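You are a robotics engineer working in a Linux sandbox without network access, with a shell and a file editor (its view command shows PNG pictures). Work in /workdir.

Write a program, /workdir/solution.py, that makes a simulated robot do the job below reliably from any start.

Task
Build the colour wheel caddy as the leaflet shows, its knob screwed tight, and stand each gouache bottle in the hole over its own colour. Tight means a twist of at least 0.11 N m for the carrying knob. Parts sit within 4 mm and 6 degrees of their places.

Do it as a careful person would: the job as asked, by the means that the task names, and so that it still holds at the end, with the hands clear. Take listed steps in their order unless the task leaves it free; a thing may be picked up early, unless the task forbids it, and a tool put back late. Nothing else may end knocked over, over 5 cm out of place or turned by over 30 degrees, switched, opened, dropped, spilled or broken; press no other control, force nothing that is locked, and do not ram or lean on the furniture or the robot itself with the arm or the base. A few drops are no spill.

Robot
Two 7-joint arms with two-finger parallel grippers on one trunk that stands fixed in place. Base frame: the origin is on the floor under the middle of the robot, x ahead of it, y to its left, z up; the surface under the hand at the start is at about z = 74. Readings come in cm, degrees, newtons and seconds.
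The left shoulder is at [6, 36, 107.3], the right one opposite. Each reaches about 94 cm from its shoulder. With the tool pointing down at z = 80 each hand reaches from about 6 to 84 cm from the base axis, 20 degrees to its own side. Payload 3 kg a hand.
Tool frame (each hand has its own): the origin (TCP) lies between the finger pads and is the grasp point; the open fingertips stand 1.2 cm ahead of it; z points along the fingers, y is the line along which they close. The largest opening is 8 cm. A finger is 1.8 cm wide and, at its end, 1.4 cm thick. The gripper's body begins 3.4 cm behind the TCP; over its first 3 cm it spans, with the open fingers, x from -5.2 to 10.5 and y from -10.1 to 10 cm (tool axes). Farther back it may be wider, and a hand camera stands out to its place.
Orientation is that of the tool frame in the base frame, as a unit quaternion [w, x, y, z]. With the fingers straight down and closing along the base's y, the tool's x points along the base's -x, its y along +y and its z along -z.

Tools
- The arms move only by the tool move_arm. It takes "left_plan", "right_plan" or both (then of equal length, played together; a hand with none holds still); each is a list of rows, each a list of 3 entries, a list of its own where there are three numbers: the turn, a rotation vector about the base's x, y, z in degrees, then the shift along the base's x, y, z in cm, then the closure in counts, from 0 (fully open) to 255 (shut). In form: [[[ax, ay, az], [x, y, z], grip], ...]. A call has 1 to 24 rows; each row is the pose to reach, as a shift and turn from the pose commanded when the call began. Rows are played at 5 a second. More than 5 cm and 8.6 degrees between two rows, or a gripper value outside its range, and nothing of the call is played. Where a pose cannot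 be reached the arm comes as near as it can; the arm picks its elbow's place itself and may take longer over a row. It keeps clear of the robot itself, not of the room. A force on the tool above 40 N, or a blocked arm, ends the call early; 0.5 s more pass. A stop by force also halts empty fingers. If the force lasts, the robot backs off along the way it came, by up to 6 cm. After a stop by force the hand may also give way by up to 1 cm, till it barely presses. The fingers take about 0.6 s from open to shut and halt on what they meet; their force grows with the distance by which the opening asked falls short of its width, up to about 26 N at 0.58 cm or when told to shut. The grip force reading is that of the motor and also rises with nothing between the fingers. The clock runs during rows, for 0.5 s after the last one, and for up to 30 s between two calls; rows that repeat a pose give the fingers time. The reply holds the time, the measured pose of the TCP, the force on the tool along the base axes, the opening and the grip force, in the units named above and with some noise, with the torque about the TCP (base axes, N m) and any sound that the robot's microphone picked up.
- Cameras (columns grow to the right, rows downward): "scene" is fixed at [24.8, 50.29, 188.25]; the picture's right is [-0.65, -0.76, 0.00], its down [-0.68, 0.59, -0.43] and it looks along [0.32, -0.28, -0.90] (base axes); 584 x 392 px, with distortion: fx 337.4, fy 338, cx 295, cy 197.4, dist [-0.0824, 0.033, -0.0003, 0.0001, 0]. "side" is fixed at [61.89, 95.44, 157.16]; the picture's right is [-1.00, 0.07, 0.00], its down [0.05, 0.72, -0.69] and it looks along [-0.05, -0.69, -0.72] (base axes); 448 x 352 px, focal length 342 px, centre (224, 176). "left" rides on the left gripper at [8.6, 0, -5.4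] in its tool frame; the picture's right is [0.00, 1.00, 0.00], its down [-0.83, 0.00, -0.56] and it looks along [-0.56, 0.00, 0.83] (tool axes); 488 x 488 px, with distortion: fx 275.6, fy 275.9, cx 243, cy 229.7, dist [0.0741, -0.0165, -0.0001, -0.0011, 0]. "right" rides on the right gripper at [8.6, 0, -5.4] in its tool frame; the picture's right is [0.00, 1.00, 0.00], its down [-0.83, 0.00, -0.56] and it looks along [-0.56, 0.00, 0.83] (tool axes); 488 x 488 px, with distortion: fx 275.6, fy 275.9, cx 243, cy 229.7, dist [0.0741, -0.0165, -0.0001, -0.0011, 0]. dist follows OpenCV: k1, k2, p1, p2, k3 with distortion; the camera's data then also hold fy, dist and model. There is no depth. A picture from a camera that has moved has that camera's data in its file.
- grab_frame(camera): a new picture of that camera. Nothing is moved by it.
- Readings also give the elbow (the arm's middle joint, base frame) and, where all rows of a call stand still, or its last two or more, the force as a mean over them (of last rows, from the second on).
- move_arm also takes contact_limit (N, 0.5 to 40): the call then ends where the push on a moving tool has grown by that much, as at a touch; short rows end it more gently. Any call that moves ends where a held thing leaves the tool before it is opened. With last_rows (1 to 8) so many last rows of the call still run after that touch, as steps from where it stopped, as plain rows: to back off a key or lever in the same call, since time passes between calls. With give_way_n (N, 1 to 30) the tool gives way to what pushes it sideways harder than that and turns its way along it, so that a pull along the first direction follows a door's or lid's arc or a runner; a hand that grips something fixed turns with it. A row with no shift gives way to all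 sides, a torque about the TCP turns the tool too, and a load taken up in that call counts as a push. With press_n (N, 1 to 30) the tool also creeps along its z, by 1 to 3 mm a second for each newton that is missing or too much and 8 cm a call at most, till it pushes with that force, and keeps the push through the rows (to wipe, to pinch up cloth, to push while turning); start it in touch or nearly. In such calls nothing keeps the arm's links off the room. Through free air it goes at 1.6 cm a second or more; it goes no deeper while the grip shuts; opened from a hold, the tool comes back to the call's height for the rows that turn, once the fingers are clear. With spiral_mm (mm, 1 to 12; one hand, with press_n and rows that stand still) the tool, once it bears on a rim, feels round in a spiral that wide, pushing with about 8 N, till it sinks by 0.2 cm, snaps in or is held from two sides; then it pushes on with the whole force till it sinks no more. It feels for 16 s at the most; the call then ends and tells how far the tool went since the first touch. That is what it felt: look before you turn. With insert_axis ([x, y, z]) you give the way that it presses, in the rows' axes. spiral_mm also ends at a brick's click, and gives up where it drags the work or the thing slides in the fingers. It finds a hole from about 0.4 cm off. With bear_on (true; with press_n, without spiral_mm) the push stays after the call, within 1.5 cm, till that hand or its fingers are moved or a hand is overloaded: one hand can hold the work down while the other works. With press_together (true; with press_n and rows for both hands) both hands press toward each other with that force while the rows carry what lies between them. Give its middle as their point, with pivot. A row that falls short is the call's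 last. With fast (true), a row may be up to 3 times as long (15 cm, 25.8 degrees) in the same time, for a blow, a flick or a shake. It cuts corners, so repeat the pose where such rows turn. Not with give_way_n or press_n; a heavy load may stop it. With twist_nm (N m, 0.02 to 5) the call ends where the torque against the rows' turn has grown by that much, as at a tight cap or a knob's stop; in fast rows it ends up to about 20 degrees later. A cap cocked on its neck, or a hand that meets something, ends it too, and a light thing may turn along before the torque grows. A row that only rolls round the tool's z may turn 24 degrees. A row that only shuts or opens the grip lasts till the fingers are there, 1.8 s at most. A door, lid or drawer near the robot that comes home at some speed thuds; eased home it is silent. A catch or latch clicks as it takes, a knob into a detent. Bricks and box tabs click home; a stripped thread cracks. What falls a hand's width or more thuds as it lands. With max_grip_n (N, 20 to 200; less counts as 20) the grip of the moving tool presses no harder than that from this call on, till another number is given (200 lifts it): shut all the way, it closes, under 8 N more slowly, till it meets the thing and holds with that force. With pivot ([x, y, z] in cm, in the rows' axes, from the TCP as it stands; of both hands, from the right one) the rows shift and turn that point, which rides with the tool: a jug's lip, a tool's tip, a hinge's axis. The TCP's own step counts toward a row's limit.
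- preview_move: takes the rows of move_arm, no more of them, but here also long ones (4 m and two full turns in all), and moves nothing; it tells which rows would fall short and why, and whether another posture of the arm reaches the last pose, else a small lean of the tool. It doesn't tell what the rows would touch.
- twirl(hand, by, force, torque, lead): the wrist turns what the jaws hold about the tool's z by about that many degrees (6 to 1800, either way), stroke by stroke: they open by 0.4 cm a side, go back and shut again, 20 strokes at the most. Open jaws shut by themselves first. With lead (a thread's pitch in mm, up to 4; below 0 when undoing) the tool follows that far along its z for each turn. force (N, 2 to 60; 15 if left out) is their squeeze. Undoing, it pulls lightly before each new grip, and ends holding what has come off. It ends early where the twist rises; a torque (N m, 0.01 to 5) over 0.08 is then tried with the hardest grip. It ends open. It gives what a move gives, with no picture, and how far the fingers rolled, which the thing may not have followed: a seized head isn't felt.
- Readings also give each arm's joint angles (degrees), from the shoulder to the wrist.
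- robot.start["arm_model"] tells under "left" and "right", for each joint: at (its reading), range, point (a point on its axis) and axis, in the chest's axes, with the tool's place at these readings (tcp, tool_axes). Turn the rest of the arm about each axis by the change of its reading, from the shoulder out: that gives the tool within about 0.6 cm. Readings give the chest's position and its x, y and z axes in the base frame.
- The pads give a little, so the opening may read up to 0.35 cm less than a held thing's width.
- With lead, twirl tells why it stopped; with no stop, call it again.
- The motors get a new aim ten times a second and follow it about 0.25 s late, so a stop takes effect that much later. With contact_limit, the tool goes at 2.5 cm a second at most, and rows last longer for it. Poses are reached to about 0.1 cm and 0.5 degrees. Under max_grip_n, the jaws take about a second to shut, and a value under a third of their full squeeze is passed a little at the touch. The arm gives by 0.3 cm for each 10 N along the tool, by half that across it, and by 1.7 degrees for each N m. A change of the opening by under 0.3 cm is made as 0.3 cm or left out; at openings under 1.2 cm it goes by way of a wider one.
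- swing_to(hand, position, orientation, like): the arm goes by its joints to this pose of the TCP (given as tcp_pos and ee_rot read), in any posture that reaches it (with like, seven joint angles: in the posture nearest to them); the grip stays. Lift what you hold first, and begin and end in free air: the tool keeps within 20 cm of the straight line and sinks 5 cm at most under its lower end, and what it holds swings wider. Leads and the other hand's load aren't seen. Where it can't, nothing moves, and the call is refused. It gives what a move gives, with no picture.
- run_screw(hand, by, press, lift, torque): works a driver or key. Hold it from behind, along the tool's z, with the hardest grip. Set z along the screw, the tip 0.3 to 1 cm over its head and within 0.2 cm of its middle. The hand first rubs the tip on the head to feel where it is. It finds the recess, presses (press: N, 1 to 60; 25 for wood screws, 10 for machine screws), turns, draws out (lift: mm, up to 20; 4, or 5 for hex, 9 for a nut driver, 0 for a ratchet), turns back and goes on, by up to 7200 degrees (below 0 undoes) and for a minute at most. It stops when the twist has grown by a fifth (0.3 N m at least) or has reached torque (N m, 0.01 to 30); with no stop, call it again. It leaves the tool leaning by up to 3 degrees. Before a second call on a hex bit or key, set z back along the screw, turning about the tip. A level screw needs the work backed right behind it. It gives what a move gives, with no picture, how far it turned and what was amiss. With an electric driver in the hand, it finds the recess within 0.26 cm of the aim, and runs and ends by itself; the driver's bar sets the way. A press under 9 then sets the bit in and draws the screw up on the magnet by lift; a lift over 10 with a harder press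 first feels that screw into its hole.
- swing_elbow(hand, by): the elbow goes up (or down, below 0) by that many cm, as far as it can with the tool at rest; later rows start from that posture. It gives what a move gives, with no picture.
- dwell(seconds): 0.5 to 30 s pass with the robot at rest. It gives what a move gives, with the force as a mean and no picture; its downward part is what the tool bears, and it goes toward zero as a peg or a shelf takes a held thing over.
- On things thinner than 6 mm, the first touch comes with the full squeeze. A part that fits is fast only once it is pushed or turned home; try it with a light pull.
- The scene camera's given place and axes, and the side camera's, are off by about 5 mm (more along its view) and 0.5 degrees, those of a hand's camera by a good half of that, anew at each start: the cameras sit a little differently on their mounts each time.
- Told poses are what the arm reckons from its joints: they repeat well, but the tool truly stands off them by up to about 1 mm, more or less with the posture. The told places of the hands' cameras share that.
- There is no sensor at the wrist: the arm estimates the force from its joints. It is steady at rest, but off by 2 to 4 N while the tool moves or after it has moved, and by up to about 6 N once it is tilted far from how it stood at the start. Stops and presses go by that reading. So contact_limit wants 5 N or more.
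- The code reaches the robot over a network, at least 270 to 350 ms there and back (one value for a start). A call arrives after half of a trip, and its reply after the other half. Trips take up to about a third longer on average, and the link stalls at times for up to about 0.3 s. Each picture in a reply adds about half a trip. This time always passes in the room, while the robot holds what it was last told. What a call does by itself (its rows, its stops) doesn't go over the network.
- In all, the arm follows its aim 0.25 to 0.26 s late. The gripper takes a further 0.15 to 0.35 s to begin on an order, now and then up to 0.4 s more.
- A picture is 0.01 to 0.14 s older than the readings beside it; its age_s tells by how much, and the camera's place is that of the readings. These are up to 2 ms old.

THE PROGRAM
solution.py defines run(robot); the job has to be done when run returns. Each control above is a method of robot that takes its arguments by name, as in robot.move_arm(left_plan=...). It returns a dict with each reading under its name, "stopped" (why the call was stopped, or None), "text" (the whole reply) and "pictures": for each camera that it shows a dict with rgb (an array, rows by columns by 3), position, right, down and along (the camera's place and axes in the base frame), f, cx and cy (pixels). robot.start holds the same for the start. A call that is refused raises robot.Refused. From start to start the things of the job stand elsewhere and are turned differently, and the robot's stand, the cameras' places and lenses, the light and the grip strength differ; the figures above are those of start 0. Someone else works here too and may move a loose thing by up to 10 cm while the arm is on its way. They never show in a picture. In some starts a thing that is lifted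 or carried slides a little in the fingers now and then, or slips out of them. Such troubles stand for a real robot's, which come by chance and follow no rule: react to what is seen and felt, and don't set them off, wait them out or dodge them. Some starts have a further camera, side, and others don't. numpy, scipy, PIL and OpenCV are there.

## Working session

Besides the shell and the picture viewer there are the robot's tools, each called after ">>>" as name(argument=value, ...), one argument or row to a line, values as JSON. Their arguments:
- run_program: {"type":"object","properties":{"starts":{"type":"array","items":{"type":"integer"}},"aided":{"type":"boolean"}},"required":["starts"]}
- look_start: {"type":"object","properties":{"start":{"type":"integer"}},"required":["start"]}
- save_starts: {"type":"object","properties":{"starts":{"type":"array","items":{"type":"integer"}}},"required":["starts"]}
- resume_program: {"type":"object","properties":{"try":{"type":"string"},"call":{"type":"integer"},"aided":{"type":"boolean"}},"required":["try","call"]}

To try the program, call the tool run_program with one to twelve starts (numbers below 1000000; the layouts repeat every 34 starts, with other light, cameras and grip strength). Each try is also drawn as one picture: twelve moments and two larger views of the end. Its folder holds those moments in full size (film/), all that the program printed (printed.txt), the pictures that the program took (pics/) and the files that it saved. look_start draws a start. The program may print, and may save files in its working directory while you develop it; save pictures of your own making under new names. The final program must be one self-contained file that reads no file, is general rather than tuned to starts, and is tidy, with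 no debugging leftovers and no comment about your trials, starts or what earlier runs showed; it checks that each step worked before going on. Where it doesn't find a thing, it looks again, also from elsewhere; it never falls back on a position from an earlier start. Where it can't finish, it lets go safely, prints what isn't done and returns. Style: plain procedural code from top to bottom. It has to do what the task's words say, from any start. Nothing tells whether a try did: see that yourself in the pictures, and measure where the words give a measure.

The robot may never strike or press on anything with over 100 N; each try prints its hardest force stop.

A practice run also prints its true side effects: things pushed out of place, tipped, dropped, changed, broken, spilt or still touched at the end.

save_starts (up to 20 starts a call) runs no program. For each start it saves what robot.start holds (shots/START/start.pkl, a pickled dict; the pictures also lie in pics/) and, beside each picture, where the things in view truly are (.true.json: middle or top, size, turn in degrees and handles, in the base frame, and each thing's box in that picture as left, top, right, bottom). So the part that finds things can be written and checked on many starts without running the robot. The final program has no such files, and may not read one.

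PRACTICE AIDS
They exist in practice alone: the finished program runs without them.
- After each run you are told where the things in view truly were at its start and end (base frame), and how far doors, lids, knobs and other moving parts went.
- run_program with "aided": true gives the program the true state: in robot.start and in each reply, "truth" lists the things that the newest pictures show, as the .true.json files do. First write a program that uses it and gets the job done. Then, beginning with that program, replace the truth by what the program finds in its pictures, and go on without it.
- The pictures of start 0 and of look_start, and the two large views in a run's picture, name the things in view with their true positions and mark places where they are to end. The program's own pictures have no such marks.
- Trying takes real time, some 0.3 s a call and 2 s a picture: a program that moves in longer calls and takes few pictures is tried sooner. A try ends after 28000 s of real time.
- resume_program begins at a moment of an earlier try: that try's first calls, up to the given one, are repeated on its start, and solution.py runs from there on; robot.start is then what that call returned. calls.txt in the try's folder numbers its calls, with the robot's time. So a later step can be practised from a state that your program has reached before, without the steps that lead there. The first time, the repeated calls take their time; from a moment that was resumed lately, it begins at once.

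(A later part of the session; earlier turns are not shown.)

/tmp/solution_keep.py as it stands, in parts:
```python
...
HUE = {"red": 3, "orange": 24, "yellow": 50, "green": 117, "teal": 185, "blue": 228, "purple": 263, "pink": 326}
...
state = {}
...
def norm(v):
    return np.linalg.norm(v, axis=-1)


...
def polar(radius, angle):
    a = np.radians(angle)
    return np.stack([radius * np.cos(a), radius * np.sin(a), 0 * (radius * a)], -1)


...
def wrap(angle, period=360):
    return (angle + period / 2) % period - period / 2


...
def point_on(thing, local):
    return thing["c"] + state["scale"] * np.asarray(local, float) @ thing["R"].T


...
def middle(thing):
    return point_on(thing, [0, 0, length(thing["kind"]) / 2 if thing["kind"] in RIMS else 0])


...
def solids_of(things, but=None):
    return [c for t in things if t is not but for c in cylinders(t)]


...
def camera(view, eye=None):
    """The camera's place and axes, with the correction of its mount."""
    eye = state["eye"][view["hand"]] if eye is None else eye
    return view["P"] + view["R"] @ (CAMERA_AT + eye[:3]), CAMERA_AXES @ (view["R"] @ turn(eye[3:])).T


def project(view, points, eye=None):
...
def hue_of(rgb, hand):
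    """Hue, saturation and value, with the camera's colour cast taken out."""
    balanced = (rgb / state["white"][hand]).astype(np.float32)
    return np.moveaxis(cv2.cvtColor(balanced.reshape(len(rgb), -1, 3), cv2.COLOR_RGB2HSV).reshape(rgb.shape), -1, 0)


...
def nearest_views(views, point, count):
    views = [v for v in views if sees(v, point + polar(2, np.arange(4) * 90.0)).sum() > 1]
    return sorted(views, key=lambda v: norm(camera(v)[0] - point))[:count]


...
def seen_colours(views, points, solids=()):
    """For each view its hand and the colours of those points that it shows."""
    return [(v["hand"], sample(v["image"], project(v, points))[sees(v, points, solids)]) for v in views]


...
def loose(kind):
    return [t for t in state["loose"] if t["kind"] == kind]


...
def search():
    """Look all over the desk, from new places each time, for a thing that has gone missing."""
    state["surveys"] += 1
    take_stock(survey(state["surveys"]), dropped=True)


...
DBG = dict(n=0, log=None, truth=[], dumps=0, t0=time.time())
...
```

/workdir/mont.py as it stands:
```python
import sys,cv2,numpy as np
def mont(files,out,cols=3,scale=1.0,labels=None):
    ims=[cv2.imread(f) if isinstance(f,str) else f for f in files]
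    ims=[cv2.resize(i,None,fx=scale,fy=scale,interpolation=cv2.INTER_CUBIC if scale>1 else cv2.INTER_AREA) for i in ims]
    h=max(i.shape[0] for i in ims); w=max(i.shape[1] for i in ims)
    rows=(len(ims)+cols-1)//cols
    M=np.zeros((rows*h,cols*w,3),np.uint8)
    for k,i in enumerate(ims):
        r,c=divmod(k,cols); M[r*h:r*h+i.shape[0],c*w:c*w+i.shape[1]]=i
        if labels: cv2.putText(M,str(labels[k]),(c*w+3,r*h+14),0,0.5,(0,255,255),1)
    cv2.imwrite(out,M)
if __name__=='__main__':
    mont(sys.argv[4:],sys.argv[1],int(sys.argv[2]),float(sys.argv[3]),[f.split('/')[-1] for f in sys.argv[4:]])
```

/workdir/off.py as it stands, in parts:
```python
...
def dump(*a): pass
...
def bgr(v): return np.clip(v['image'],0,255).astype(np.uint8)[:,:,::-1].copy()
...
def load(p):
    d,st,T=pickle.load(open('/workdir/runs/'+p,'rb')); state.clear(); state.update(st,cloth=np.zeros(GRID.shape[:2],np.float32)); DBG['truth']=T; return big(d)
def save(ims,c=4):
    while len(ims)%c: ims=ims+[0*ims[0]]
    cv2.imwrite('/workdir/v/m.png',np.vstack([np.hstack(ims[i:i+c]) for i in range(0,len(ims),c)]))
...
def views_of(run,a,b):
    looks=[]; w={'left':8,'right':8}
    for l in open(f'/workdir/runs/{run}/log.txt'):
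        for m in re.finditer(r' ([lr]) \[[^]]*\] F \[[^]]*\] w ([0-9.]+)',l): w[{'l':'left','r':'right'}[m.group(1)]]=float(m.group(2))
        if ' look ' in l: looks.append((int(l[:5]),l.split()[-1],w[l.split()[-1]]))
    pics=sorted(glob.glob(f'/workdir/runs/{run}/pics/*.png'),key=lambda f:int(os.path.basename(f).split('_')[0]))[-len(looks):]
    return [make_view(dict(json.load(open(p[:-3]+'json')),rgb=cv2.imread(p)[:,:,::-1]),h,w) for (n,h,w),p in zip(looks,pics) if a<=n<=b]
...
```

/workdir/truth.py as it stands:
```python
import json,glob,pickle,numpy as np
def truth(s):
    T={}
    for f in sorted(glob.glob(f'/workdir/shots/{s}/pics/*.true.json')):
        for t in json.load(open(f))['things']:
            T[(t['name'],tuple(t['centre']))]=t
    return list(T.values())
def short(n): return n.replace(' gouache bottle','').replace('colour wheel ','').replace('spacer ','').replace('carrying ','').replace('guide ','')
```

```bash
cd /workdir && cat src/c_find.py
```

```text
# ---------------------------------------------------------------- plan views

def plan_view(view, z, cells):
    """A picture as it falls on the level z within a window of the grid, and the trust in each cell."""
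    points = GRID[cells][2::5, 2::5] + z * UP
    size = GRID[cells].shape[1::-1]
    uv = cv2.resize(project(view, points).astype(np.float32), size)
    steep = cv2.resize(np.maximum(unit(camera(view)[0] - points)[..., 2], 0).astype(np.float32), size)
    shown = cv2.erode(sample(open_part(view), uv), np.ones((3, 3))) > 0.99
    return sample(view["image"], uv), shown * steep ** 3


def window(centre, reach):
    lo = np.clip((centre[:2] - reach - GRID[0, 0, :2]) / CELL, 0, np.array(GRID.shape[:2]) - 10).astype(int) // 5 * 5
    hi = np.minimum(lo + int(2 * reach / CELL) // 5 * 5, np.array(GRID.shape[:2]) // 5 * 5)
    return slice(lo[0], hi[0]), slice(lo[1], hi[1])


def view_window(view):
    origin, axes = camera(view)
    return window(origin + 10 * unit(flat(axes[2])), 36)


def fuse(views, z, feature):
    """The mean over the views of a feature of their plan views at the level z."""
    total, trust = None, np.full(GRID.shape[:2], 0.05, np.float32)
    for view in views:
        cells = view_window(view)
        image, weight = plan_view(view, z, cells)
        value = feature(image, view)
        if total is None:
            total = np.zeros(GRID.shape[:2] + value.shape[2:], value.dtype)
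        total[cells] += (value.T * weight.T).T
        trust[cells] += weight
    return (total.T / trust.T).T


def edges(image, view=None):
    """Edge strength from 0 to 1, with twice the angle of the edge's normal as its phase."""
    image = cv2.GaussianBlur(image, (0, 0), 0.6)
    g = (cv2.Sobel(image, -1, 0, 1) + 1j * cv2.Sobel(image, -1, 1, 0)) / 8
    square = g[..., 0] ** 2 + g[..., 1] ** 2 + g[..., 2] ** 2
    return (square / (np.abs(square) + 50)).astype(np.complex64)


def blur(field, width):
    if np.iscomplexobj(field):
        return blur(field.real, width) + 1j * blur(field.imag, width)
    return cv2.GaussianBlur(field, (0, 0), width / CELL)


def hue_of(rgb, hand):
    """Hue, saturation and value, with the camera's colour cast taken out."""
    balanced = (rgb / state["white"][hand]).astype(np.float32)
    return np.moveaxis(cv2.cvtColor(balanced.reshape(len(rgb), -1, 3), cv2.COLOR_RGB2HSV).reshape(rgb.shape), -1, 0)


def ramp(x, lo, hi):
    return np.clip((x - lo) / (hi - lo), 0, 1)


def likeness(rgb, hand, paint):
    """From 0 to 1, how much pixels look like a paint, the white of a label or the knob's navy."""
    hue, saturation, value = hue_of(rgb, hand)
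    if paint == "white":
        return ramp(saturation, 0.4, 0.25)
    if paint == "wood":
        return ramp(np.abs(wrap(hue - 34)), 24, 16) * ramp(saturation, 0.18, 0.28) * ramp(saturation, 0.9, 0.8)
    if paint == "navy":
        return ramp(value, 0.55, 0.4) * ramp(np.abs(wrap(hue - 245)), 75, 45) * ramp(saturation, 0.66, 0.56)
    off = np.abs(wrap(hue - HUE[paint]))
    if HUE[paint] < 60:
        return ramp(off, 18, 10) * ramp(saturation, 0.58, 0.72)
    return ramp(off, 28, 16) * ramp(saturation, 0.3, 0.45)


def respond(field, points, weights):
    """At each cell, the weighted sum of a field over offsets; complex fields match by phase."""
    cells = np.round(points[:, :2] / CELL).astype(int)
    half = np.abs(cells).max()
    kernel = np.zeros((2 * half + 1, 2 * half + 1), np.complex64)
    np.add.at(kernel, tuple((cells + half).T), weights)
    parts = [(field.real, kernel.real)] + [(field.imag, kernel.imag)] * np.iscomplexobj(field)
    return sum(cv2.filter2D(np.float32(f), -1, np.float32(k), borderType=cv2.BORDER_CONSTANT) for f, k in parts)


def edge_response(field, points, tangents):
    return respond(field, points, -np.exp(2j * np.radians(heading(tangents))) / len(points))


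def paint_field(views, z, paint):
    return fuse(views, z, lambda image, view: np.float32(likeness(image, view["hand"], paint)))


def ring_response(views, floor, height, radii):
    """How well rings of these radii show at a height over the floor."""
    points, tangents = (np.concatenate(p) for p in zip(*(circle([0, 0, 0], r * state["scale"], 32) for r in radii)))
    return sum((floor == z) * edge_response(fuse(views, z + height * state["scale"], edges), points, tangents)
               for z in np.unique(floor[np.isfinite(floor)]))


def patch(x0, x1, y0, y1):
    return np.array([(x, y, 0) for x in np.arange(x0, x1, CELL) for y in np.arange(y0, y1, CELL)])


def peaks(response, yaws, count, apart, floor=0.0):
    """The best places of a response over some yaws, as (value, place on the floor, yaw)."""
    best, best_yaw = np.full(GRID.shape[:2], -9.0), np.zeros(GRID.shape[:2])
    for yaw in yaws:
        value = response(turn([0, 0, yaw]))
        best_yaw[value > best] = yaw
        best = np.maximum(best, value)
    floor = np.broadcast_to(floor, best.shape)
    best, found = np.where(np.isfinite(floor), best, -9.0), []
    while len(found) < count and best.max() > -9:
        i, j = np.unravel_index(best.argmax(), best.shape)
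        found.append((best[i, j], GRID[i, j] + floor[i, j] * UP, best_yaw[i, j]))
        cv2.circle(best, (int(j), int(i)), int(apart / CELL), -9.0, -1)
    return found


def nearest_views(views, point, count):
    views = [v for v in views if sees(v, point + polar(2, np.arange(4) * 90.0)).sum() > 1]
    return sorted(views, key=lambda v: norm(camera(v)[0] - point))[:count]


def best_fit(seeds, views, *how, **more):
    return max((fit(seed, views, *how, **more) for seed in seeds), key=lambda t: t["score"])


def seen_colours(views, points, solids=()):
    """For each view its hand and the colours of those points that it shows."""
    return [(v["hand"], sample(v["image"], project(v, points))[sees(v, points, solids)]) for v in views]


def mean_likeness(colours, paint):
    values = [likeness(rgb, hand, paint) for hand, rgb in colours if len(rgb)]
    return np.concatenate(values).mean() if values else 0.0


# ---------------------------------------------------------------- finding the base and the furniture

def find_base(views):
    def wheel_phase(image, view):
        hue, saturation, _ = hue_of(image, view["hand"])
        sector = np.interp(hue, [*HUE.values(), HUE["red"] + 360], np.arange(9), left=0)
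        return (ramp(saturation, 0.25, 0.5) * np.exp(2j * np.pi * sector / 8)).astype(np.complex64)

    z = state["desk"] + BOARD_THICK + BASE_THICK
    field, ring = fuse(views, z, wheel_phase), patch(-10, 10, -10, 10)
    ring = ring[(norm(ring) > 4.5) & (norm(ring) < 10)]
    phase = np.exp(1j * np.radians(heading(ring))) / len(ring)
    _, place, yaw = peaks(lambda R: respond(field, ring @ R.T, phase), np.arange(0, 360, 9), 1, 1)[0]
    views = nearest_views(views, place + z * UP, 6)
    if not views:
        return None
    seeds = [make("base", place + z * UP, turn([0, 0, yaw + more])) for more in (-12, 0, 12)]
    base = best_fit(seeds, views, 2, [0, 0, 10], (14, 10, 6, 4, 3))
    spots = [seen_colours(views, point_on(base, polar(9.4, 45 * k + np.array([-10.0, 0, 10])))) for k in range(8)]
    match = [np.mean([mean_likeness(spots[(k + n) % 8], paint) for k, paint in enumerate(HUE)]) for n in range(8)]
    return dict(base, R=turn([0, 0, 45 * np.argmax(match)]) @ base["R"]) if max(match) > 0.5 else None


def calibrate(hand, views, base, first):
    """Find the mount of a hand's camera and its colour cast from pictures of the base."""
    base = fit(base, views, 2, [0, 0, 5], (10, 6, 4, 2, 1.5, 1.5), scale=0.05 * first, mount=[0.5] * 3 + [0.6] * 3)
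    state["calibrated"][hand] = True
    disc = seen_colours(views, point_on(base, polar(2, np.arange(16) * 22.5)))
    state["white"][hand] = np.percentile(np.concatenate([rgb for _, rgb in disc]), 65, axis=0)
    return base


def find_board(views, field):
    """The board shows by four edges that end at its corners, and by the row of holders on it."""
    points, tangents = outline("board", 100 * UP)
    beyond, along = np.r_[points - 8 * tangents, points + 8 * tangents], np.r_[tangents, tangents]
    outside, scale = (np.abs(beyond[:, :2]) > np.add(BOARD_HALF, 1)).any(1), state["scale"]
    holders = HOLDERS_AT + patch(-HOLDERS_HALF[0], HOLDERS_HALF[0], -HOLDERS_HALF[1], HOLDERS_HALF[1])

    def response(R):
        return (edge_response(field, scale * points @ R.T, tangents @ R.T)
                - 0.6 * edge_response(field, scale * beyond[outside] @ R.T, along[outside] @ R.T)
                + 0.6 * respond(np.abs(field), scale * holders @ R.T, 1 / len(holders)))

    floor = np.where(norm(flat(GRID - state["base"]["c"])) < 30, state["desk"] + BOARD_THICK, np.inf)
    _, place, yaw = peaks(response, np.arange(-16, 16.1, 0.8), 1, 1, floor)[0]
    return fit(make("board", place, turn([0, 0, yaw])), views, [1, 1, 0], [0, 0, 1], (6, 4, 3))


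def find_furniture(views):
    """The board, the leaflet behind it, and the ends of the desk as seen from the board."""
    field = fuse(views, state["desk"] + BOARD_THICK / 2, edges)
    wide = blur(field, 0.3)
    board = state["board"] = find_board(views, wide)
    R, behind = board["R"], (GRID - board["c"]) @ board["R"][:, 0] > state["scale"] * BOARD_HALF[0] + 0.8
    foot, ends = line([0, -LEAFLET_HALF, 0], [0, LEAFLET_HALF, 0], 100), patch(-0.2, 0.3, -27, 27)
    ends, face = ends[np.abs(ends[:, 1]) > LEAFLET_HALF + 0.5], patch(0, 6, -LEAFLET_HALF, LEAFLET_HALF)
    response = (edge_response(wide, foot[0] @ R.T, foot[1] @ R.T) - 0.5 * respond(np.abs(wide), ends @ R.T, 1 / len(ends))
                + respond(np.abs(wide), face @ R.T, 1 / len(face)) - respond(np.abs(wide), -face @ R.T, 0.3 / len(face)))
    _, place, _ = peaks(lambda R: response, [0], 1, 1, np.where(behind, state["desk"], np.inf))[0]
    leaflet = make("leaflet", place, R @ turn([0, LEAFLET_LEAN, 0]))
    state["leaflet"] = fit(leaflet, views, [1, 2, 0], [0, 3, 1], (12, 8, 4, 2))
    across = np.float32((-field * np.exp(-2j * np.radians(heading(R[:, 0])))).real)
    offsets, ends = np.arange(BOARD_HALF[1] + 8, 75, 0.25), []
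    for side in (-1, 1):
        lines = board["c"] + np.arange(-35, 15)[:, None, None] * R[:, 0] + side * offsets[:, None] * R[:, 1]
        strength = np.percentile(on_grid(cv2.dilate(across, np.ones((3, 3))), lines), 45, axis=0)
        ends.append(side * offsets[np.argmax(np.r_[strength[:-1], 1] > 0.4)])
    state["desk ends"] = ends


def on_grid(field, points):
    return sample(field, (points[..., :2] - GRID[0, 0, :2])[..., ::-1] / CELL)


def ground(points):
    """The height of the desk or the board under some points."""
    local = np.abs((points - state["board"]["c"]) @ state["board"]["R"])
    return state["desk"] + BOARD_THICK * (local[..., :2] < state["scale"] * np.array(BOARD_HALF)).all(-1)


def leaflet_distance(points):
    leaflet = state["leaflet"]
    half = np.array([10, LEAFLET_HALF, LEAFLET_TALL / 2 + 3])
    return box_distance(points, leaflet["c"] + leaflet["R"] @ [10, 0, LEAFLET_TALL / 2 - 3], leaflet["R"], half)


def desk_floor():
    """The height of the desk or the board in each cell; a floor is infinite where nothing can lie."""
    across = (GRID - state["board"]["c"]) @ state["board"]["R"][:, 1]
    inside = (across > state["desk ends"][0] + 1) & (across < state["desk ends"][1] - 1)
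    return np.where(inside & (leaflet_distance(GRID + (state["desk"] + 1) * UP) > 0.6), ground(GRID), np.inf)


def free_floor(floor, things, gap):
    """What the known things leave free of a floor."""
    points, free = GRID[::2, ::2], np.ones(GRID[::2, ::2].shape[:2], np.uint8)
    for foot, axis, height, radius, _ in solids_of(things):
        level = (foot + axis * height / 2)[2]
        if level > floor.min():
            free &= cylinder_distance(points + level * UP, foot, axis, height, radius) > gap
    return np.where(cv2.resize(free, GRID.shape[1::-1], interpolation=cv2.INTER_NEAREST), floor, np.inf)


def find_cloth(views, things):
    """A rough height map of the crumpled grey shirt with its green print."""
    def crumpled(image, view):
        e, grey = edges(image), ramp(hue_of(image, view["hand"])[1], 0.24, 0.14)
        return np.float32((blur(np.abs(e), 1) - np.abs(blur(e, 1))) * np.maximum(grey, likeness(image, view["hand"], "green")))

    field = blur(fuse(views, state["desk"] + 2.5, crumpled), 0.4) * np.isfinite(free_floor(desk_floor(), things, 0.3))
    disc = cv2.getStructuringElement(cv2.MORPH_ELLIPSE, (13, 13))
    mask = cv2.morphologyEx(np.uint8(field > max(0.42 * blur(field, 3).max(), 0.04)), cv2.MORPH_OPEN, disc)
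    count, labels, stats, _ = cv2.connectedComponentsWithStats(mask)
    heap = np.zeros_like(mask)
    if count > 1 and stats[1:, cv2.CC_STAT_AREA].max() * CELL ** 2 > 40:
        cells = np.argwhere(labels == 1 + stats[1:, cv2.CC_STAT_AREA].argmax())[:, ::-1]
        cv2.fillConvexPoly(heap, cv2.convexHull(np.int32(cells)), 1)
    state["cloth"] = np.float32(state["desk"] + np.minimum(1.2 * CELL * cv2.distanceTransform(heap, cv2.DIST_L2, 5), 10))


# ---------------------------------------------------------------- finding the loose things

def refine(seed, views, things, slack=0.6):
    """Fit a loose thing from a seed; one that stands upright keeps standing."""
    views = nearest_views(views, middle(seed), 6)
    if not views:
        return dict(seed, score=0.0, seen=0)
    twist = [1, 1, 5] if seed["kind"] == "plate" else 0 if abs(seed["R"][2, 2]) > 0.999 else 8
    reach = slack * views[0]["f"][0] / norm(camera(views[0])[0] - middle(seed))
    reaches = [r for r in (reach, 0.7 * reach, 0.45 * reach, 0.25 * reach) if r > 2.5] + [2.5, 2, 2]
    return fit(seed, views, slack, twist, reaches, solids_of(things))


def polish(thing, views, things):
    """Refit a thing from seeds around it for as long as that betters the fit."""
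    while thing["score"] < 0.68:
        along, centre = thing["R"][:, 2], middle(thing)
        if 30 < tilt(thing) < 150:
            nudges = [(0.9 * unit(flat(along)), 0), (0.5 * unit(np.cross(UP, along)), 0), (0, 13)]
        else:
            nudges = [(0.4 * thing["R"][:, 0], 0), (0.4 * thing["R"][:, 1], 0), (0.6 * along, 0)]
        seeds = [dict(thing, c=centre + k * shift + turn(k * yaw * UP) @ (thing["c"] - centre), R=turn(k * yaw * UP) @ thing["R"])
                 for shift, yaw in nudges for k in (-1, 1)]
        best = max((refine(seed, views, things, 0.45) for seed in seeds), key=lambda t: t["score"])
        if best["score"] < thing["score"] + 0.04:
            break
        thing = best
    return thing


def side_colours(thing, views, things, lo, hi):
    """The colours on the near side of a round thing between two heights along its axis."""
    found = []
    for view in nearest_views(views, middle(thing), 6):
        eye = (camera(view)[0] - thing["c"]) @ thing["R"]
        radius = max(r for a, b, r in STACK[thing["kind"]] if a <= lo < b)
        local = (polar(radius, heading(eye) + np.array([-40.0, -20, 20, 40])) + np.linspace(lo, hi, 4)[:, None, None] * UP).reshape(-1, 3)
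        found += seen_colours([view], point_on(thing, local[faces(thing["kind"], local, eye)]), solids_of(things))
    return found


def find_plate(views, things, floor):
    field = fuse(views, floor.min() + BOARD_THICK + PLATE_THICK, edges)
    points, tangents = outline("plate", 100 * UP)
    spots = peaks(lambda R: edge_response(field, state["scale"] * points @ R.T, tangents @ R.T),
                  np.arange(0, 90, 3), 3, 5, free_floor(floor, things, 5))
    seeds = [make("plate", place + PLATE_THICK * UP, turn([0, 0, yaw + more])) for _, place, yaw in spots for more in (0, 45)]
    plates = sorted((refine(seed, views, things) for seed in seeds), key=lambda t: -t["score"])
    return [plate for plate in plates[:1] if plate["score"] > 0.55]


def find_standing_bottles(views, things, floor):
    response, found = ring_response(views, floor, length("bottle"), (1.27, 0.89)), []
    for value, place, _ in peaks(lambda R: response, [0], 14, 2.5, free_floor(floor, things, 1)):
        bottle = refine(make("bottle", place), views, things + found, 0.4)
        cap = mean_likeness(side_colours(bottle, views, things + found, 8.3, 9.5), "white")
        if value > 0.25 and bottle["score"] > 0.5 and cap > 0.5 and abs(bottle["c"][2] - place[2]) < 0.9:
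            found.append(bottle)
    return found


def find_lying_bottle(views, things, floor, paint):
    field, scale = paint_field(views, floor.min() + 2.6, paint), state["scale"]
    zones = [(patch(-4.9, -3.9, -1.2, 1.3), 1), (patch(-0.6, 2.2, -1.2, 1.3), 0.7), (patch(-3.5, -1.2, -1, 1.1), -0.7),
             (patch(-6.6, -5.8, -1.2, 1.3), -0.5), (patch(-5, 2, 2.2, 2.8), -0.4), (patch(-5, 2, -2.7, -2.1), -0.4)]
    points = scale * np.concatenate([p for p, _ in zones])
    weights = np.concatenate([np.full(len(p), w / len(p)) for p, w in zones])
    best = dict(merit=0)
    for value, place, yaw in peaks(lambda R: respond(field, points @ R.T, weights), np.arange(0, 360, 12), 4, 3, free_floor(floor, things, 0.5)):
        if value < 0.25:
            break
        seeds = [lying("bottle", place + (1.58 * scale + 5 * np.sin(np.radians(rise))) * UP, yaw + more, rise)
                 for more, rise in ((0, 0), (-15, 5), (15, 5), (0, 14))]
        for bottle in (refine(seed, views, things, 0.9) for seed in seeds):
            foot = mean_likeness(side_colours(bottle, views, things, 0.3, 0.9), paint)
            label = mean_likeness(side_colours(bottle, views, things, 1.4, 3.6), "white")
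            body = mean_likeness(side_colours(bottle, views, things, 4.6, 6.8), paint)
            merit = bottle["score"] * foot * min(label / 0.6, 1) * (1 + body)
            if merit > best["merit"]:
                best = dict(bottle, merit=merit)
    return [polish(best, views, things)] if best["merit"] > 0.25 else []


def find_knob(views, things, floor):
    scale, seeds, free = state["scale"], [], free_floor(floor, things, 0.5)
    for height in (2.2, 5.5):
        blurred = blur(paint_field(views, floor.min() + height, "navy"), 1.2)
        for value, foot, _ in peaks(lambda R: blurred, [0], 2, 5, free):
            if value > 0.25 and height < 3:
                seeds += [lying("knob", foot + 1.5 * scale * UP - polar(0.9, yaw), yaw, 10) for yaw in np.arange(0, 360, 30.0)]
            elif value > 0.25:
                seeds += [make("knob", foot), make("knob", foot + length("knob") * scale * UP, turn([180, 0, 0]))]
    best = dict(merit=0)
    for knob in (refine(seed, views, things, 0.9) for seed in seeds):
        merit = knob["score"] * mean_likeness(side_colours(knob, views, things, 0.4, 2) + side_colours(knob, views, things, 4.3, 5.8), "navy")
        if merit > best["merit"]:
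            best = dict(knob, merit=merit)
    return [best] if best["merit"] > 0.3 else []


def find_pillars(views, things, floor):
    """Whatever looks like a pillar, standing or lying, the likeliest first."""
    scale, level, free = state["scale"], floor.min(), free_floor(floor, things, 0.7)
    sides, trust = np.zeros((2,) + GRID.shape[:2], np.float32), np.full(GRID.shape[:2], 0.1)
    for view in views:
        cells = view_window(view)
        points = GRID[cells] + (level + 3) * UP
        across = np.cross(UP, unit(flat(points - camera(view)[0])))
        slices = [plan_view(view, level + z, cells) for z in (1.9, 2.7, 3.5, 4.3)]
        weight = np.min([w for _, w in slices], axis=0)
        strength = np.zeros(GRID.shape[:2], np.float32)
        strength[cells] = (np.mean([edges(image) for image, _ in slices], axis=0) * np.exp(-2j * np.radians(heading(across)))).real
        for k, side in enumerate((-1, 1)):
            sides[k][cells] += weight * on_grid(strength, points + side * 0.75 * scale * across)
        trust[cells] += weight
    wood = [blur(paint_field(views, level + z, "wood"), 0.4) for z in (4.9, 1.2)]
    cues = [sides.mean(0) / trust, ring_response(views, floor, 4.8, [0.75]), ring_response(views, floor, 5.6, [0.33])]
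    standing = np.cbrt(np.prod(np.maximum(cues, 0), axis=0)) * wood[0]
    seeds = [make("pillar", place) for _, place, _ in peaks(lambda R: standing, [0], 18, 0.8, free)]
    shape = lying("pillar", np.zeros(3), 0)
    points, tangents = outline("pillar", 100 * UP @ shape["R"])
    points, tangents = point_on(shape, points), tangents @ shape["R"].T
    board = state["board"]
    holders = box_distance((GRID + board["c"][2] * UP - board["c"]) @ board["R"], scale * HOLDERS_AT, np.eye(3), scale * HOLDERS_HALF)
    bare = np.where(holders > 0, free_floor(floor, things, 0.3), np.inf)
    field = sum(fuse(views, z + 0.75 * scale, edges) * (bare == z) for z in np.unique(floor[np.isfinite(floor)]))
    beyond, onward = (np.concatenate(p) for p in zip(*(line([3.6 * k, y, 0], [5.6 * k, y, 0], 8) for k in (-1, 1) for y in (-0.7, 0.7))))

    def lies(R):
        return (edge_response(field, points @ R.T, tangents @ R.T) - 0.7 * np.maximum(edge_response(field, beyond @ R.T, onward @ R.T), 0)) * wood[1]

    spots = peaks(lies, np.arange(0, 180, 10), 22, 0.9, np.where(holders > 0.3, free, np.inf))
    seeds += [lying("pillar", place + 0.75 * scale * UP, yaw) for _, place, yaw in spots]
    fits, found = sorted((refine(seed, views, things, 0.4) for seed in seeds), key=lambda t: -t["score"]), []
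    for pillar in sorted((polish(t, views, things) if t["score"] > 0.2 else t for t in fits), key=lambda t: -t["score"]):
        if pillar["seen"] > 60 and all(norm(middle(pillar) - middle(other)) > 2.5 for other in found):
            found.append(pillar)
    return found


def bottle_hue(bottle, views, things):
    """The hue of a bottle's paint, from its painted bands and, where it stands, the dot on its cap."""
    colours = side_colours(bottle, views, things, 0.3, 0.9) + side_colours(bottle, views, things, 4.6, 6.8)
    if tilt(bottle) < 30:
        colours += seen_colours(nearest_views(views, middle(bottle), 6), point_on(bottle, circle([0, 0, 10], 0.4, 12)[0]), solids_of(things))
    hue, saturation, _ = np.concatenate([hue_of(rgb, hand) for hand, rgb in colours if len(rgb)] + [np.zeros((3, 1))], axis=1)
    weight = ramp(saturation, 0.35, 0.55) + 1e-6
    centre = max(np.arange(0, 360, 4), key=lambda h: weight[np.abs(wrap(hue - h)) < 12].sum())
    off = wrap(hue - centre)
    return centre + np.average(off, weights=weight * (np.abs(off) < 16) + 1e-9)
```

```bash
cd /workdir && cat off.py | head -70; python3 - <<'EOF'
import glob,re,collections,numpy as np
H=collections.defaultdict(list)
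for f in sorted(glob.glob('/workdir/runs/0[12]*/log.txt')):
    seen={}
    for l in open(f):
        m=re.search(r'stock bottle (\w+) (-?\d+) .*tilt (\d+) .*TRUE\[(\w+) e\[(.*?)\]',l)
        if m and np.linalg.norm([float(x) for x in m[5].split()])<1.5 and m[4] not in seen:
            seen[m[4]]=int(m[2])
    for k,v in seen.items(): H[k].append((v,f.split('/')[-2]))
for k,v in H.items():
    a=np.array([x for x,_ in v]); 
    if k=='red': a=(a+180)%360-180
    print(k,len(a),np.percentile(a,[0,5,25,50,75,95,100]).round())
EOF
```

```text
import glob,pickle,sys,time
import numpy as np, cv2
from mont import mont
from truth import short
np.set_printoptions(precision=2,suppress=True,linewidth=170)
for f in sorted(glob.glob('/workdir/src/*.py')): exec(compile(open(f).read(),f,'exec'))
exec(open('/workdir/dbg.py').read())
def note(*a,**k):
    if LOUD[0]: print(*a)
LOUD=[0]
def dump(*a): pass
def fresh():
    state.clear(); state.update(scale=0.97,eye={h:np.zeros(6) for h in HANDS},calibrated={h:False for h in HANDS})
def old(s):
    D=pickle.load(open(f'/workdir/runs/008_start{s}/views.pkl','rb')); fresh()
    return {k:make_view(v,v['hand'],v['width']) for k,v in D['V'].items()},D['truth']
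def bgr(v): return np.clip(v['image'],0,255).astype(np.uint8)[:,:,::-1].copy()
def overlay(things,v,z=2,solids=(),crop=None):
    im=cv2.resize(bgr(v),None,fx=z,fy=z,interpolation=cv2.INTER_CUBIC); U=[]
    for t in things:
        p,_=visible_outline(t,v,solids)
        for u in project(v,point_on(t,p)): cv2.circle(im,tuple(np.round(u*z+(z-1)/2).astype(int)),1,(255,0,255),-1)
    if crop:
        u=(project(v,middle(things[0]))*z).astype(int); im=cv2.copyMakeBorder(im,crop,crop,crop,crop,0); u=np.clip(u,0,488*z); im=im[u[1]:u[1]+2*crop,u[0]:u[0]+2*crop]
    return im
def tget(T,n): return [t for t in T if n in t['name']]
def oldcal(s):
    V,T=old(s); c=pickle.load(open('/workdir/cal.pkl','rb'))[s]
    state.update(eye=c['eye'],scale=c['scale'],calibrated={h:True for h in HANDS}); return V,T,c['base']
def rect(v,t,w=3,lo=-1,hi=11,res=50):
    a=t['R'][:,2]; n=unit(np.cross(a,camera(v)[0]-middle(t))); s=state['scale']
    Z,X=np.meshgrid(np.arange(hi*res,lo*res,-1)/res,np.arange(-w*res,w*res)/res,indexing='ij')
    im=np.clip(sample(v['image'],project(v,t['c']+s*(Z[...,None]*a+X[...,None]*n)),cv2.INTER_CUBIC),0,255).astype(np.uint8)[:,:,::-1].copy()
    for z in range(lo,hi+1):
        y=int((hi-z)*res); cv2.line(im,(0,y),(25,y),(0,255,255),1); cv2.line(im,(2*w*res-25,y),(2*w*res,y),(0,255,255),1); cv2.putText(im,str(z),(27,y+4),0,.4,(0,255,255))
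    for x in np.arange(-w,w,.5): cv2.line(im,(int((x+w)*res),0),(int((x+w)*res),12),(0,255,255),1)
    return im
def axes_for(a): return turn_onto(UP,unit(a)) if angle_between(a,UP)<179 else turn([180,0,0])
def start_state():
    state.update(desk=74.0,white={h:np.array([215.,195,170]) for h in HANDS})
def boot(V):
    start_state(); vs=[v for k,v in V.items() if k!='up']
    b=find_base(vs)
    for h in HANDS: b=calibrate(h,[v for v in vs if v['hand']==h],b,h=='left')
    state['desk']=b['c'][2]-2.2*state['scale']-.6
    vs=[v for k,v in V.items() if k[0] in 'LR']
    find_furniture(vs); return vs,b
def err(t,T):
    c=[x for x in T if t['kind'] in x['name']]; m=middle(t)+(.5*UP if t['kind']=='plate' else 0)
    x=min(c,key=lambda x:norm(m-x['centre'])); e=m-x['centre']
    return '%s e%s tilt %.0f/%d sc %.2f'%(short(x['name']),e,tilt(t),x['tilt'],t['score']) if norm(e)<2 else 'FALSE %s tilt %.0f sc %.2f'%(m,tilt(t),t['score'])
def allthings(s):
    V,T=old(s); vs,b=boot(V); th=[b]; th+=find_plate(vs,th); th+=find_standing_bottles(vs,th)
    for t in tget(T,'bottle'):
        if t['tilt']>5: th+=find_lying_bottle(vs,th,t['name'].split()[0])
    th+=find_knob(vs,th); th+=find_pillars(vs,th)[:4]
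    return V,T,vs,th

def big(v):
    if isinstance(v,dict) and 'image' in v: return dict(v,image=np.float32(v['image']))
    return type(v)(big(x) for x in v) if isinstance(v,(list,tuple)) else v
def load(p):
    d,st,T=pickle.load(open('/workdir/runs/'+p,'rb')); state.clear(); state.update(st,cloth=np.zeros(GRID.shape[:2],np.float32)); DBG['truth']=T; return big(d)
def save(ims,c=4):
    while len(ims)%c: ims=ims+[0*ims[0]]
    cv2.imwrite('/workdir/v/m.png',np.vstack([np.hstack(ims[i:i+c]) for i in range(0,len(ims),c)]))
def ck(p):
    st,n=pickle.load(open('/workdir/runs/'+p,'rb')); state.clear(); state.update(st,cloth=np.float32(st['cloth']))
import json,os,re
def views_of(run,a,b):
yellow 59 [41. 42. 44. 46. 47. 51. 51.]
teal 60 [176. 177. 180. 184. 186. 192. 193.]
red 59 [-3. -3.  2.  5. 12. 15. 17.]
pink 60 [323. 325. 327. 333. 336. 342. 345.]
blue 60 [226. 227. 229. 230. 232. 235. 235.]
orange 60 [17. 19. 20. 24. 25. 29. 30.]
green 60 [105. 107. 110. 112. 116. 121. 122.]
purple 60 [261. 262. 264. 266. 267. 270. 275.]
```

```bash
cd /workdir && cat > t20.py <<'EOF'
from off import *
rows=[]
for f in sorted(glob.glob('runs/02[3-8]*/d_survey*.pkl')):
    V=load(f[5:])
    b=state['base']; out={}
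    for k,p in enumerate(HUE):
        col=seen_colours(nearest_views(V,b['c'],8), point_on(b, polar(9.4, 45*k+np.array([-10.,-5,0,5,10]))), solids_of(state['loose']))
        h,s,_=np.concatenate([hue_of(rgb,hand) for hand,rgb in col if len(rgb)],axis=1)
        base=np.median(wrap(h-HUE[p]))
        T=[t for t in DBG['truth'] if t['name'].startswith(p)]
        bt=[t for t in loose('bottle') if T and norm(middle(t)-T[0]['centre'])<1.5]
        out[p]=(base, wrap(bt[0]['hue']-HUE[p]) if bt else np.nan)
    rows.append([out[p] for p in HUE])
    print(f[5:18],' '.join('%3.0f/%3.0f'%out[p] for p in HUE),flush=True)
A=np.array(rows); pickle.dump(A,open('/tmp/hues.pkl','wb'))
for k,p in enumerate(HUE):
    ok=np.isfinite(A[:,k,1]); a,b=A[ok,k].T
    print(p,'base %.1f±%.1f bottle %.1f±%.1f diff %.1f±%.1f corr %.2f'%(a.mean(),a.std(),b.mean(),b.std(),(b-a).mean(),(b-a).std(),np.corrcoef(a,b)[0,1]))
EOF
python3 t20.py 2>&1 | tail -32
```

```text
026_start9/d_   1/ -2   2/ -7   2/ -8   3/ -9   3/ -7   0/  0  -1/  1  -1/ -2
027_start13/d   2/  8   1/  1   2/ -4   7/ -2   5/  4   1/  4   0/  5   1/ 11
027_start14/d   6/ 11   4/  3   4/ -1   9/  1   8/  6   2/  5   1/  5   4/ 14
027_start15/d  -1/  2   2/ -2   3/ -5   3/ -5   3/ -1  -0/  2  -1/  1  -1/  5
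027_start17/d  -3/ -1  -0/ -1   0/ -5   0/ -6   1/ -3  -0/  3  -3/  2  -3/  1
027_start18/d  -7/  9  -3/  2  -0/  1  -3/  2  -3/  3  -3/  4  -4/  3  -8/ 10
027_start21/d  -2/  4   2/ -2   6/ -4  -3/ -4  -4/ -4  -2/  3  -1/ -1  -6/  4
027_start22/d   3/ 12   3/  3   1/ -3   3/  0   5/  5   2/  7   1/  4   2/ 11
027_start23/d -11/ -3  -7/ -6  -3/ -8  -6/ -9  -9/ -8  -5/  0  -5/  0 -11/ -0
027_start42/d  -4/  5  -2/  0  -1/ -4  -0/ -4  -1/ -3  -2/  2  -3/  2  -6/  6
027_start44/d   4/nan   4/ -1   5/ -4   6/ -5   6/ -1   1/  2   1/  4   0/  8
027_start62/d  -7/  7  -2/ -0  -0/ -4  -1/ -1  -1/  1  -2/  3  -4/  4  -8/  3
027_start67/d  -3/  7  -1/  3   1/ -3   0/ -3   1/  3  -1/  5  -2/  5  -4/ 14
028_start102/  -7/ -2  -4/ -4  -2/ -7  -2/-11  -3/ -8  -3/ -1  -4/  0  -8/ -3
028_start111/  -8/  9  -4/  1  -2/ -2  -3/ -2  -5/ -1  -3/  3  -4/  3  -8/ 10
028_start113/  -3/nan  -2/  1  -2/ -6  -6/ -7  -3/  0  -0/  6   2/ 12  -7/ 19
028_start121/ -10/  2  -6/  0  -3/ -1  -4/ -0  -6/ -0  -4/  2  -5/  2 -10/  8
028_start128/  -1/  0   0/ -5   0/ -6   3/ -4   2/ -2  -0/ -1  -2/  3  -2/  6
028_start24/d  -3/  4  -1/ -3  -0/ -2  -0/ -5   0/ -1  -1/  1  -2/  1  -2/  5
028_start25/d   3/  1   2/ -3   3/ -7   7/ -8   6/ -3   2/  3  -1/  1   2/  3
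028_start27/d  -1/  3  -0/ -1   1/ -3   1/ -6   1/ -3  -1/  2   1/  3  -2/  9
028_start30/d   1/  8   1/  1   1/  1   4/ -0   4/  4   0/  4  -1/  4  -1/  9
028_start31/d  -6/ 14  -2/  5  -1/  1  -2/  5  -3/  8  -2/  5  -4/  4  -6/ 12
028_start32/d  -4/ -2  -2/ -5  -0/ -8   1/-10   0/ -8  -1/  0  -4/ -2  -4/ -3
red base -0.6±4.8 bottle 3.5±5.0 diff 4.0±6.7 corr 0.07
orange base 0.4±2.9 bottle -0.7±3.4 diff -1.1±4.0 corr 0.22
yellow base 1.1±2.1 bottle -4.2±2.6 diff -5.3±3.4 corr -0.02
green base 2.1±4.2 bottle -4.5±3.8 diff -6.6±5.6 corr 0.03
teal base 2.1±4.3 bottle -1.5±4.4 diff -3.6±5.7 corr 0.14
blue base -0.3±1.9 bottle 2.3±1.9 diff 2.6±2.3 corr 0.27
purple base -1.5±1.9 bottle 2.8±2.4 diff 4.3±2.3 corr 0.43
pink base -2.0±4.3 bottle 6.3±5.4 diff 8.3±6.2 corr 0.19
```

```bash
cd /workdir && cat > t21.py <<'EOF'
from off import *
V=load('028_start113/d_survey_0084.pkl')
T=[t for t in DBG['truth'] if t['name'].startswith('red')]; print(T)
c=np.array([71.7,-47.4,76])
V2=views_of('028_start113',1,156)
print(len(V),len(V2))
vs=nearest_views(V2,c,12); ims=[]
for v in vs:
    u=project(v,c).astype(int); im=cv2.copyMakeBorder(bgr(v),90,90,90,90,0); ims.append(cv2.resize(im[u[1]:u[1]+180,u[0]:u[0]+180],None,fx=1.6,fy=1.6,interpolation=cv2.INTER_CUBIC)); print(camera(v)[0])
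save(ims,4)
EOF
python3 t21.py
```

```text
[{'name': 'red gouache bottle', 'centre': [71.7, -47.4, 76.3], 'size': [3.2, 3.2, 10.0], 'yaw': -9.0, 'tilt': 81, 'foot_top_z': [73.4, 79.2]}]
29 73
[ 73.41 -49.33 109.21]
[ 69.66 -52.91 109.22]
[ 66.74 -38.62 109.2 ]
[ 68.44 -35.98 109.18]
[ 56.5  -50.59 109.18]
[ 52.74 -54.13 109.2 ]
[ 55.21 -33.7  109.21]
[ 51.46 -37.2  109.2 ]
[ 49.82 -39.85 109.17]
[ 57.97 -29.75 109.91]
[ 65.46 -21.74 109.17]
[ 38.54 -51.84 109.19]
```

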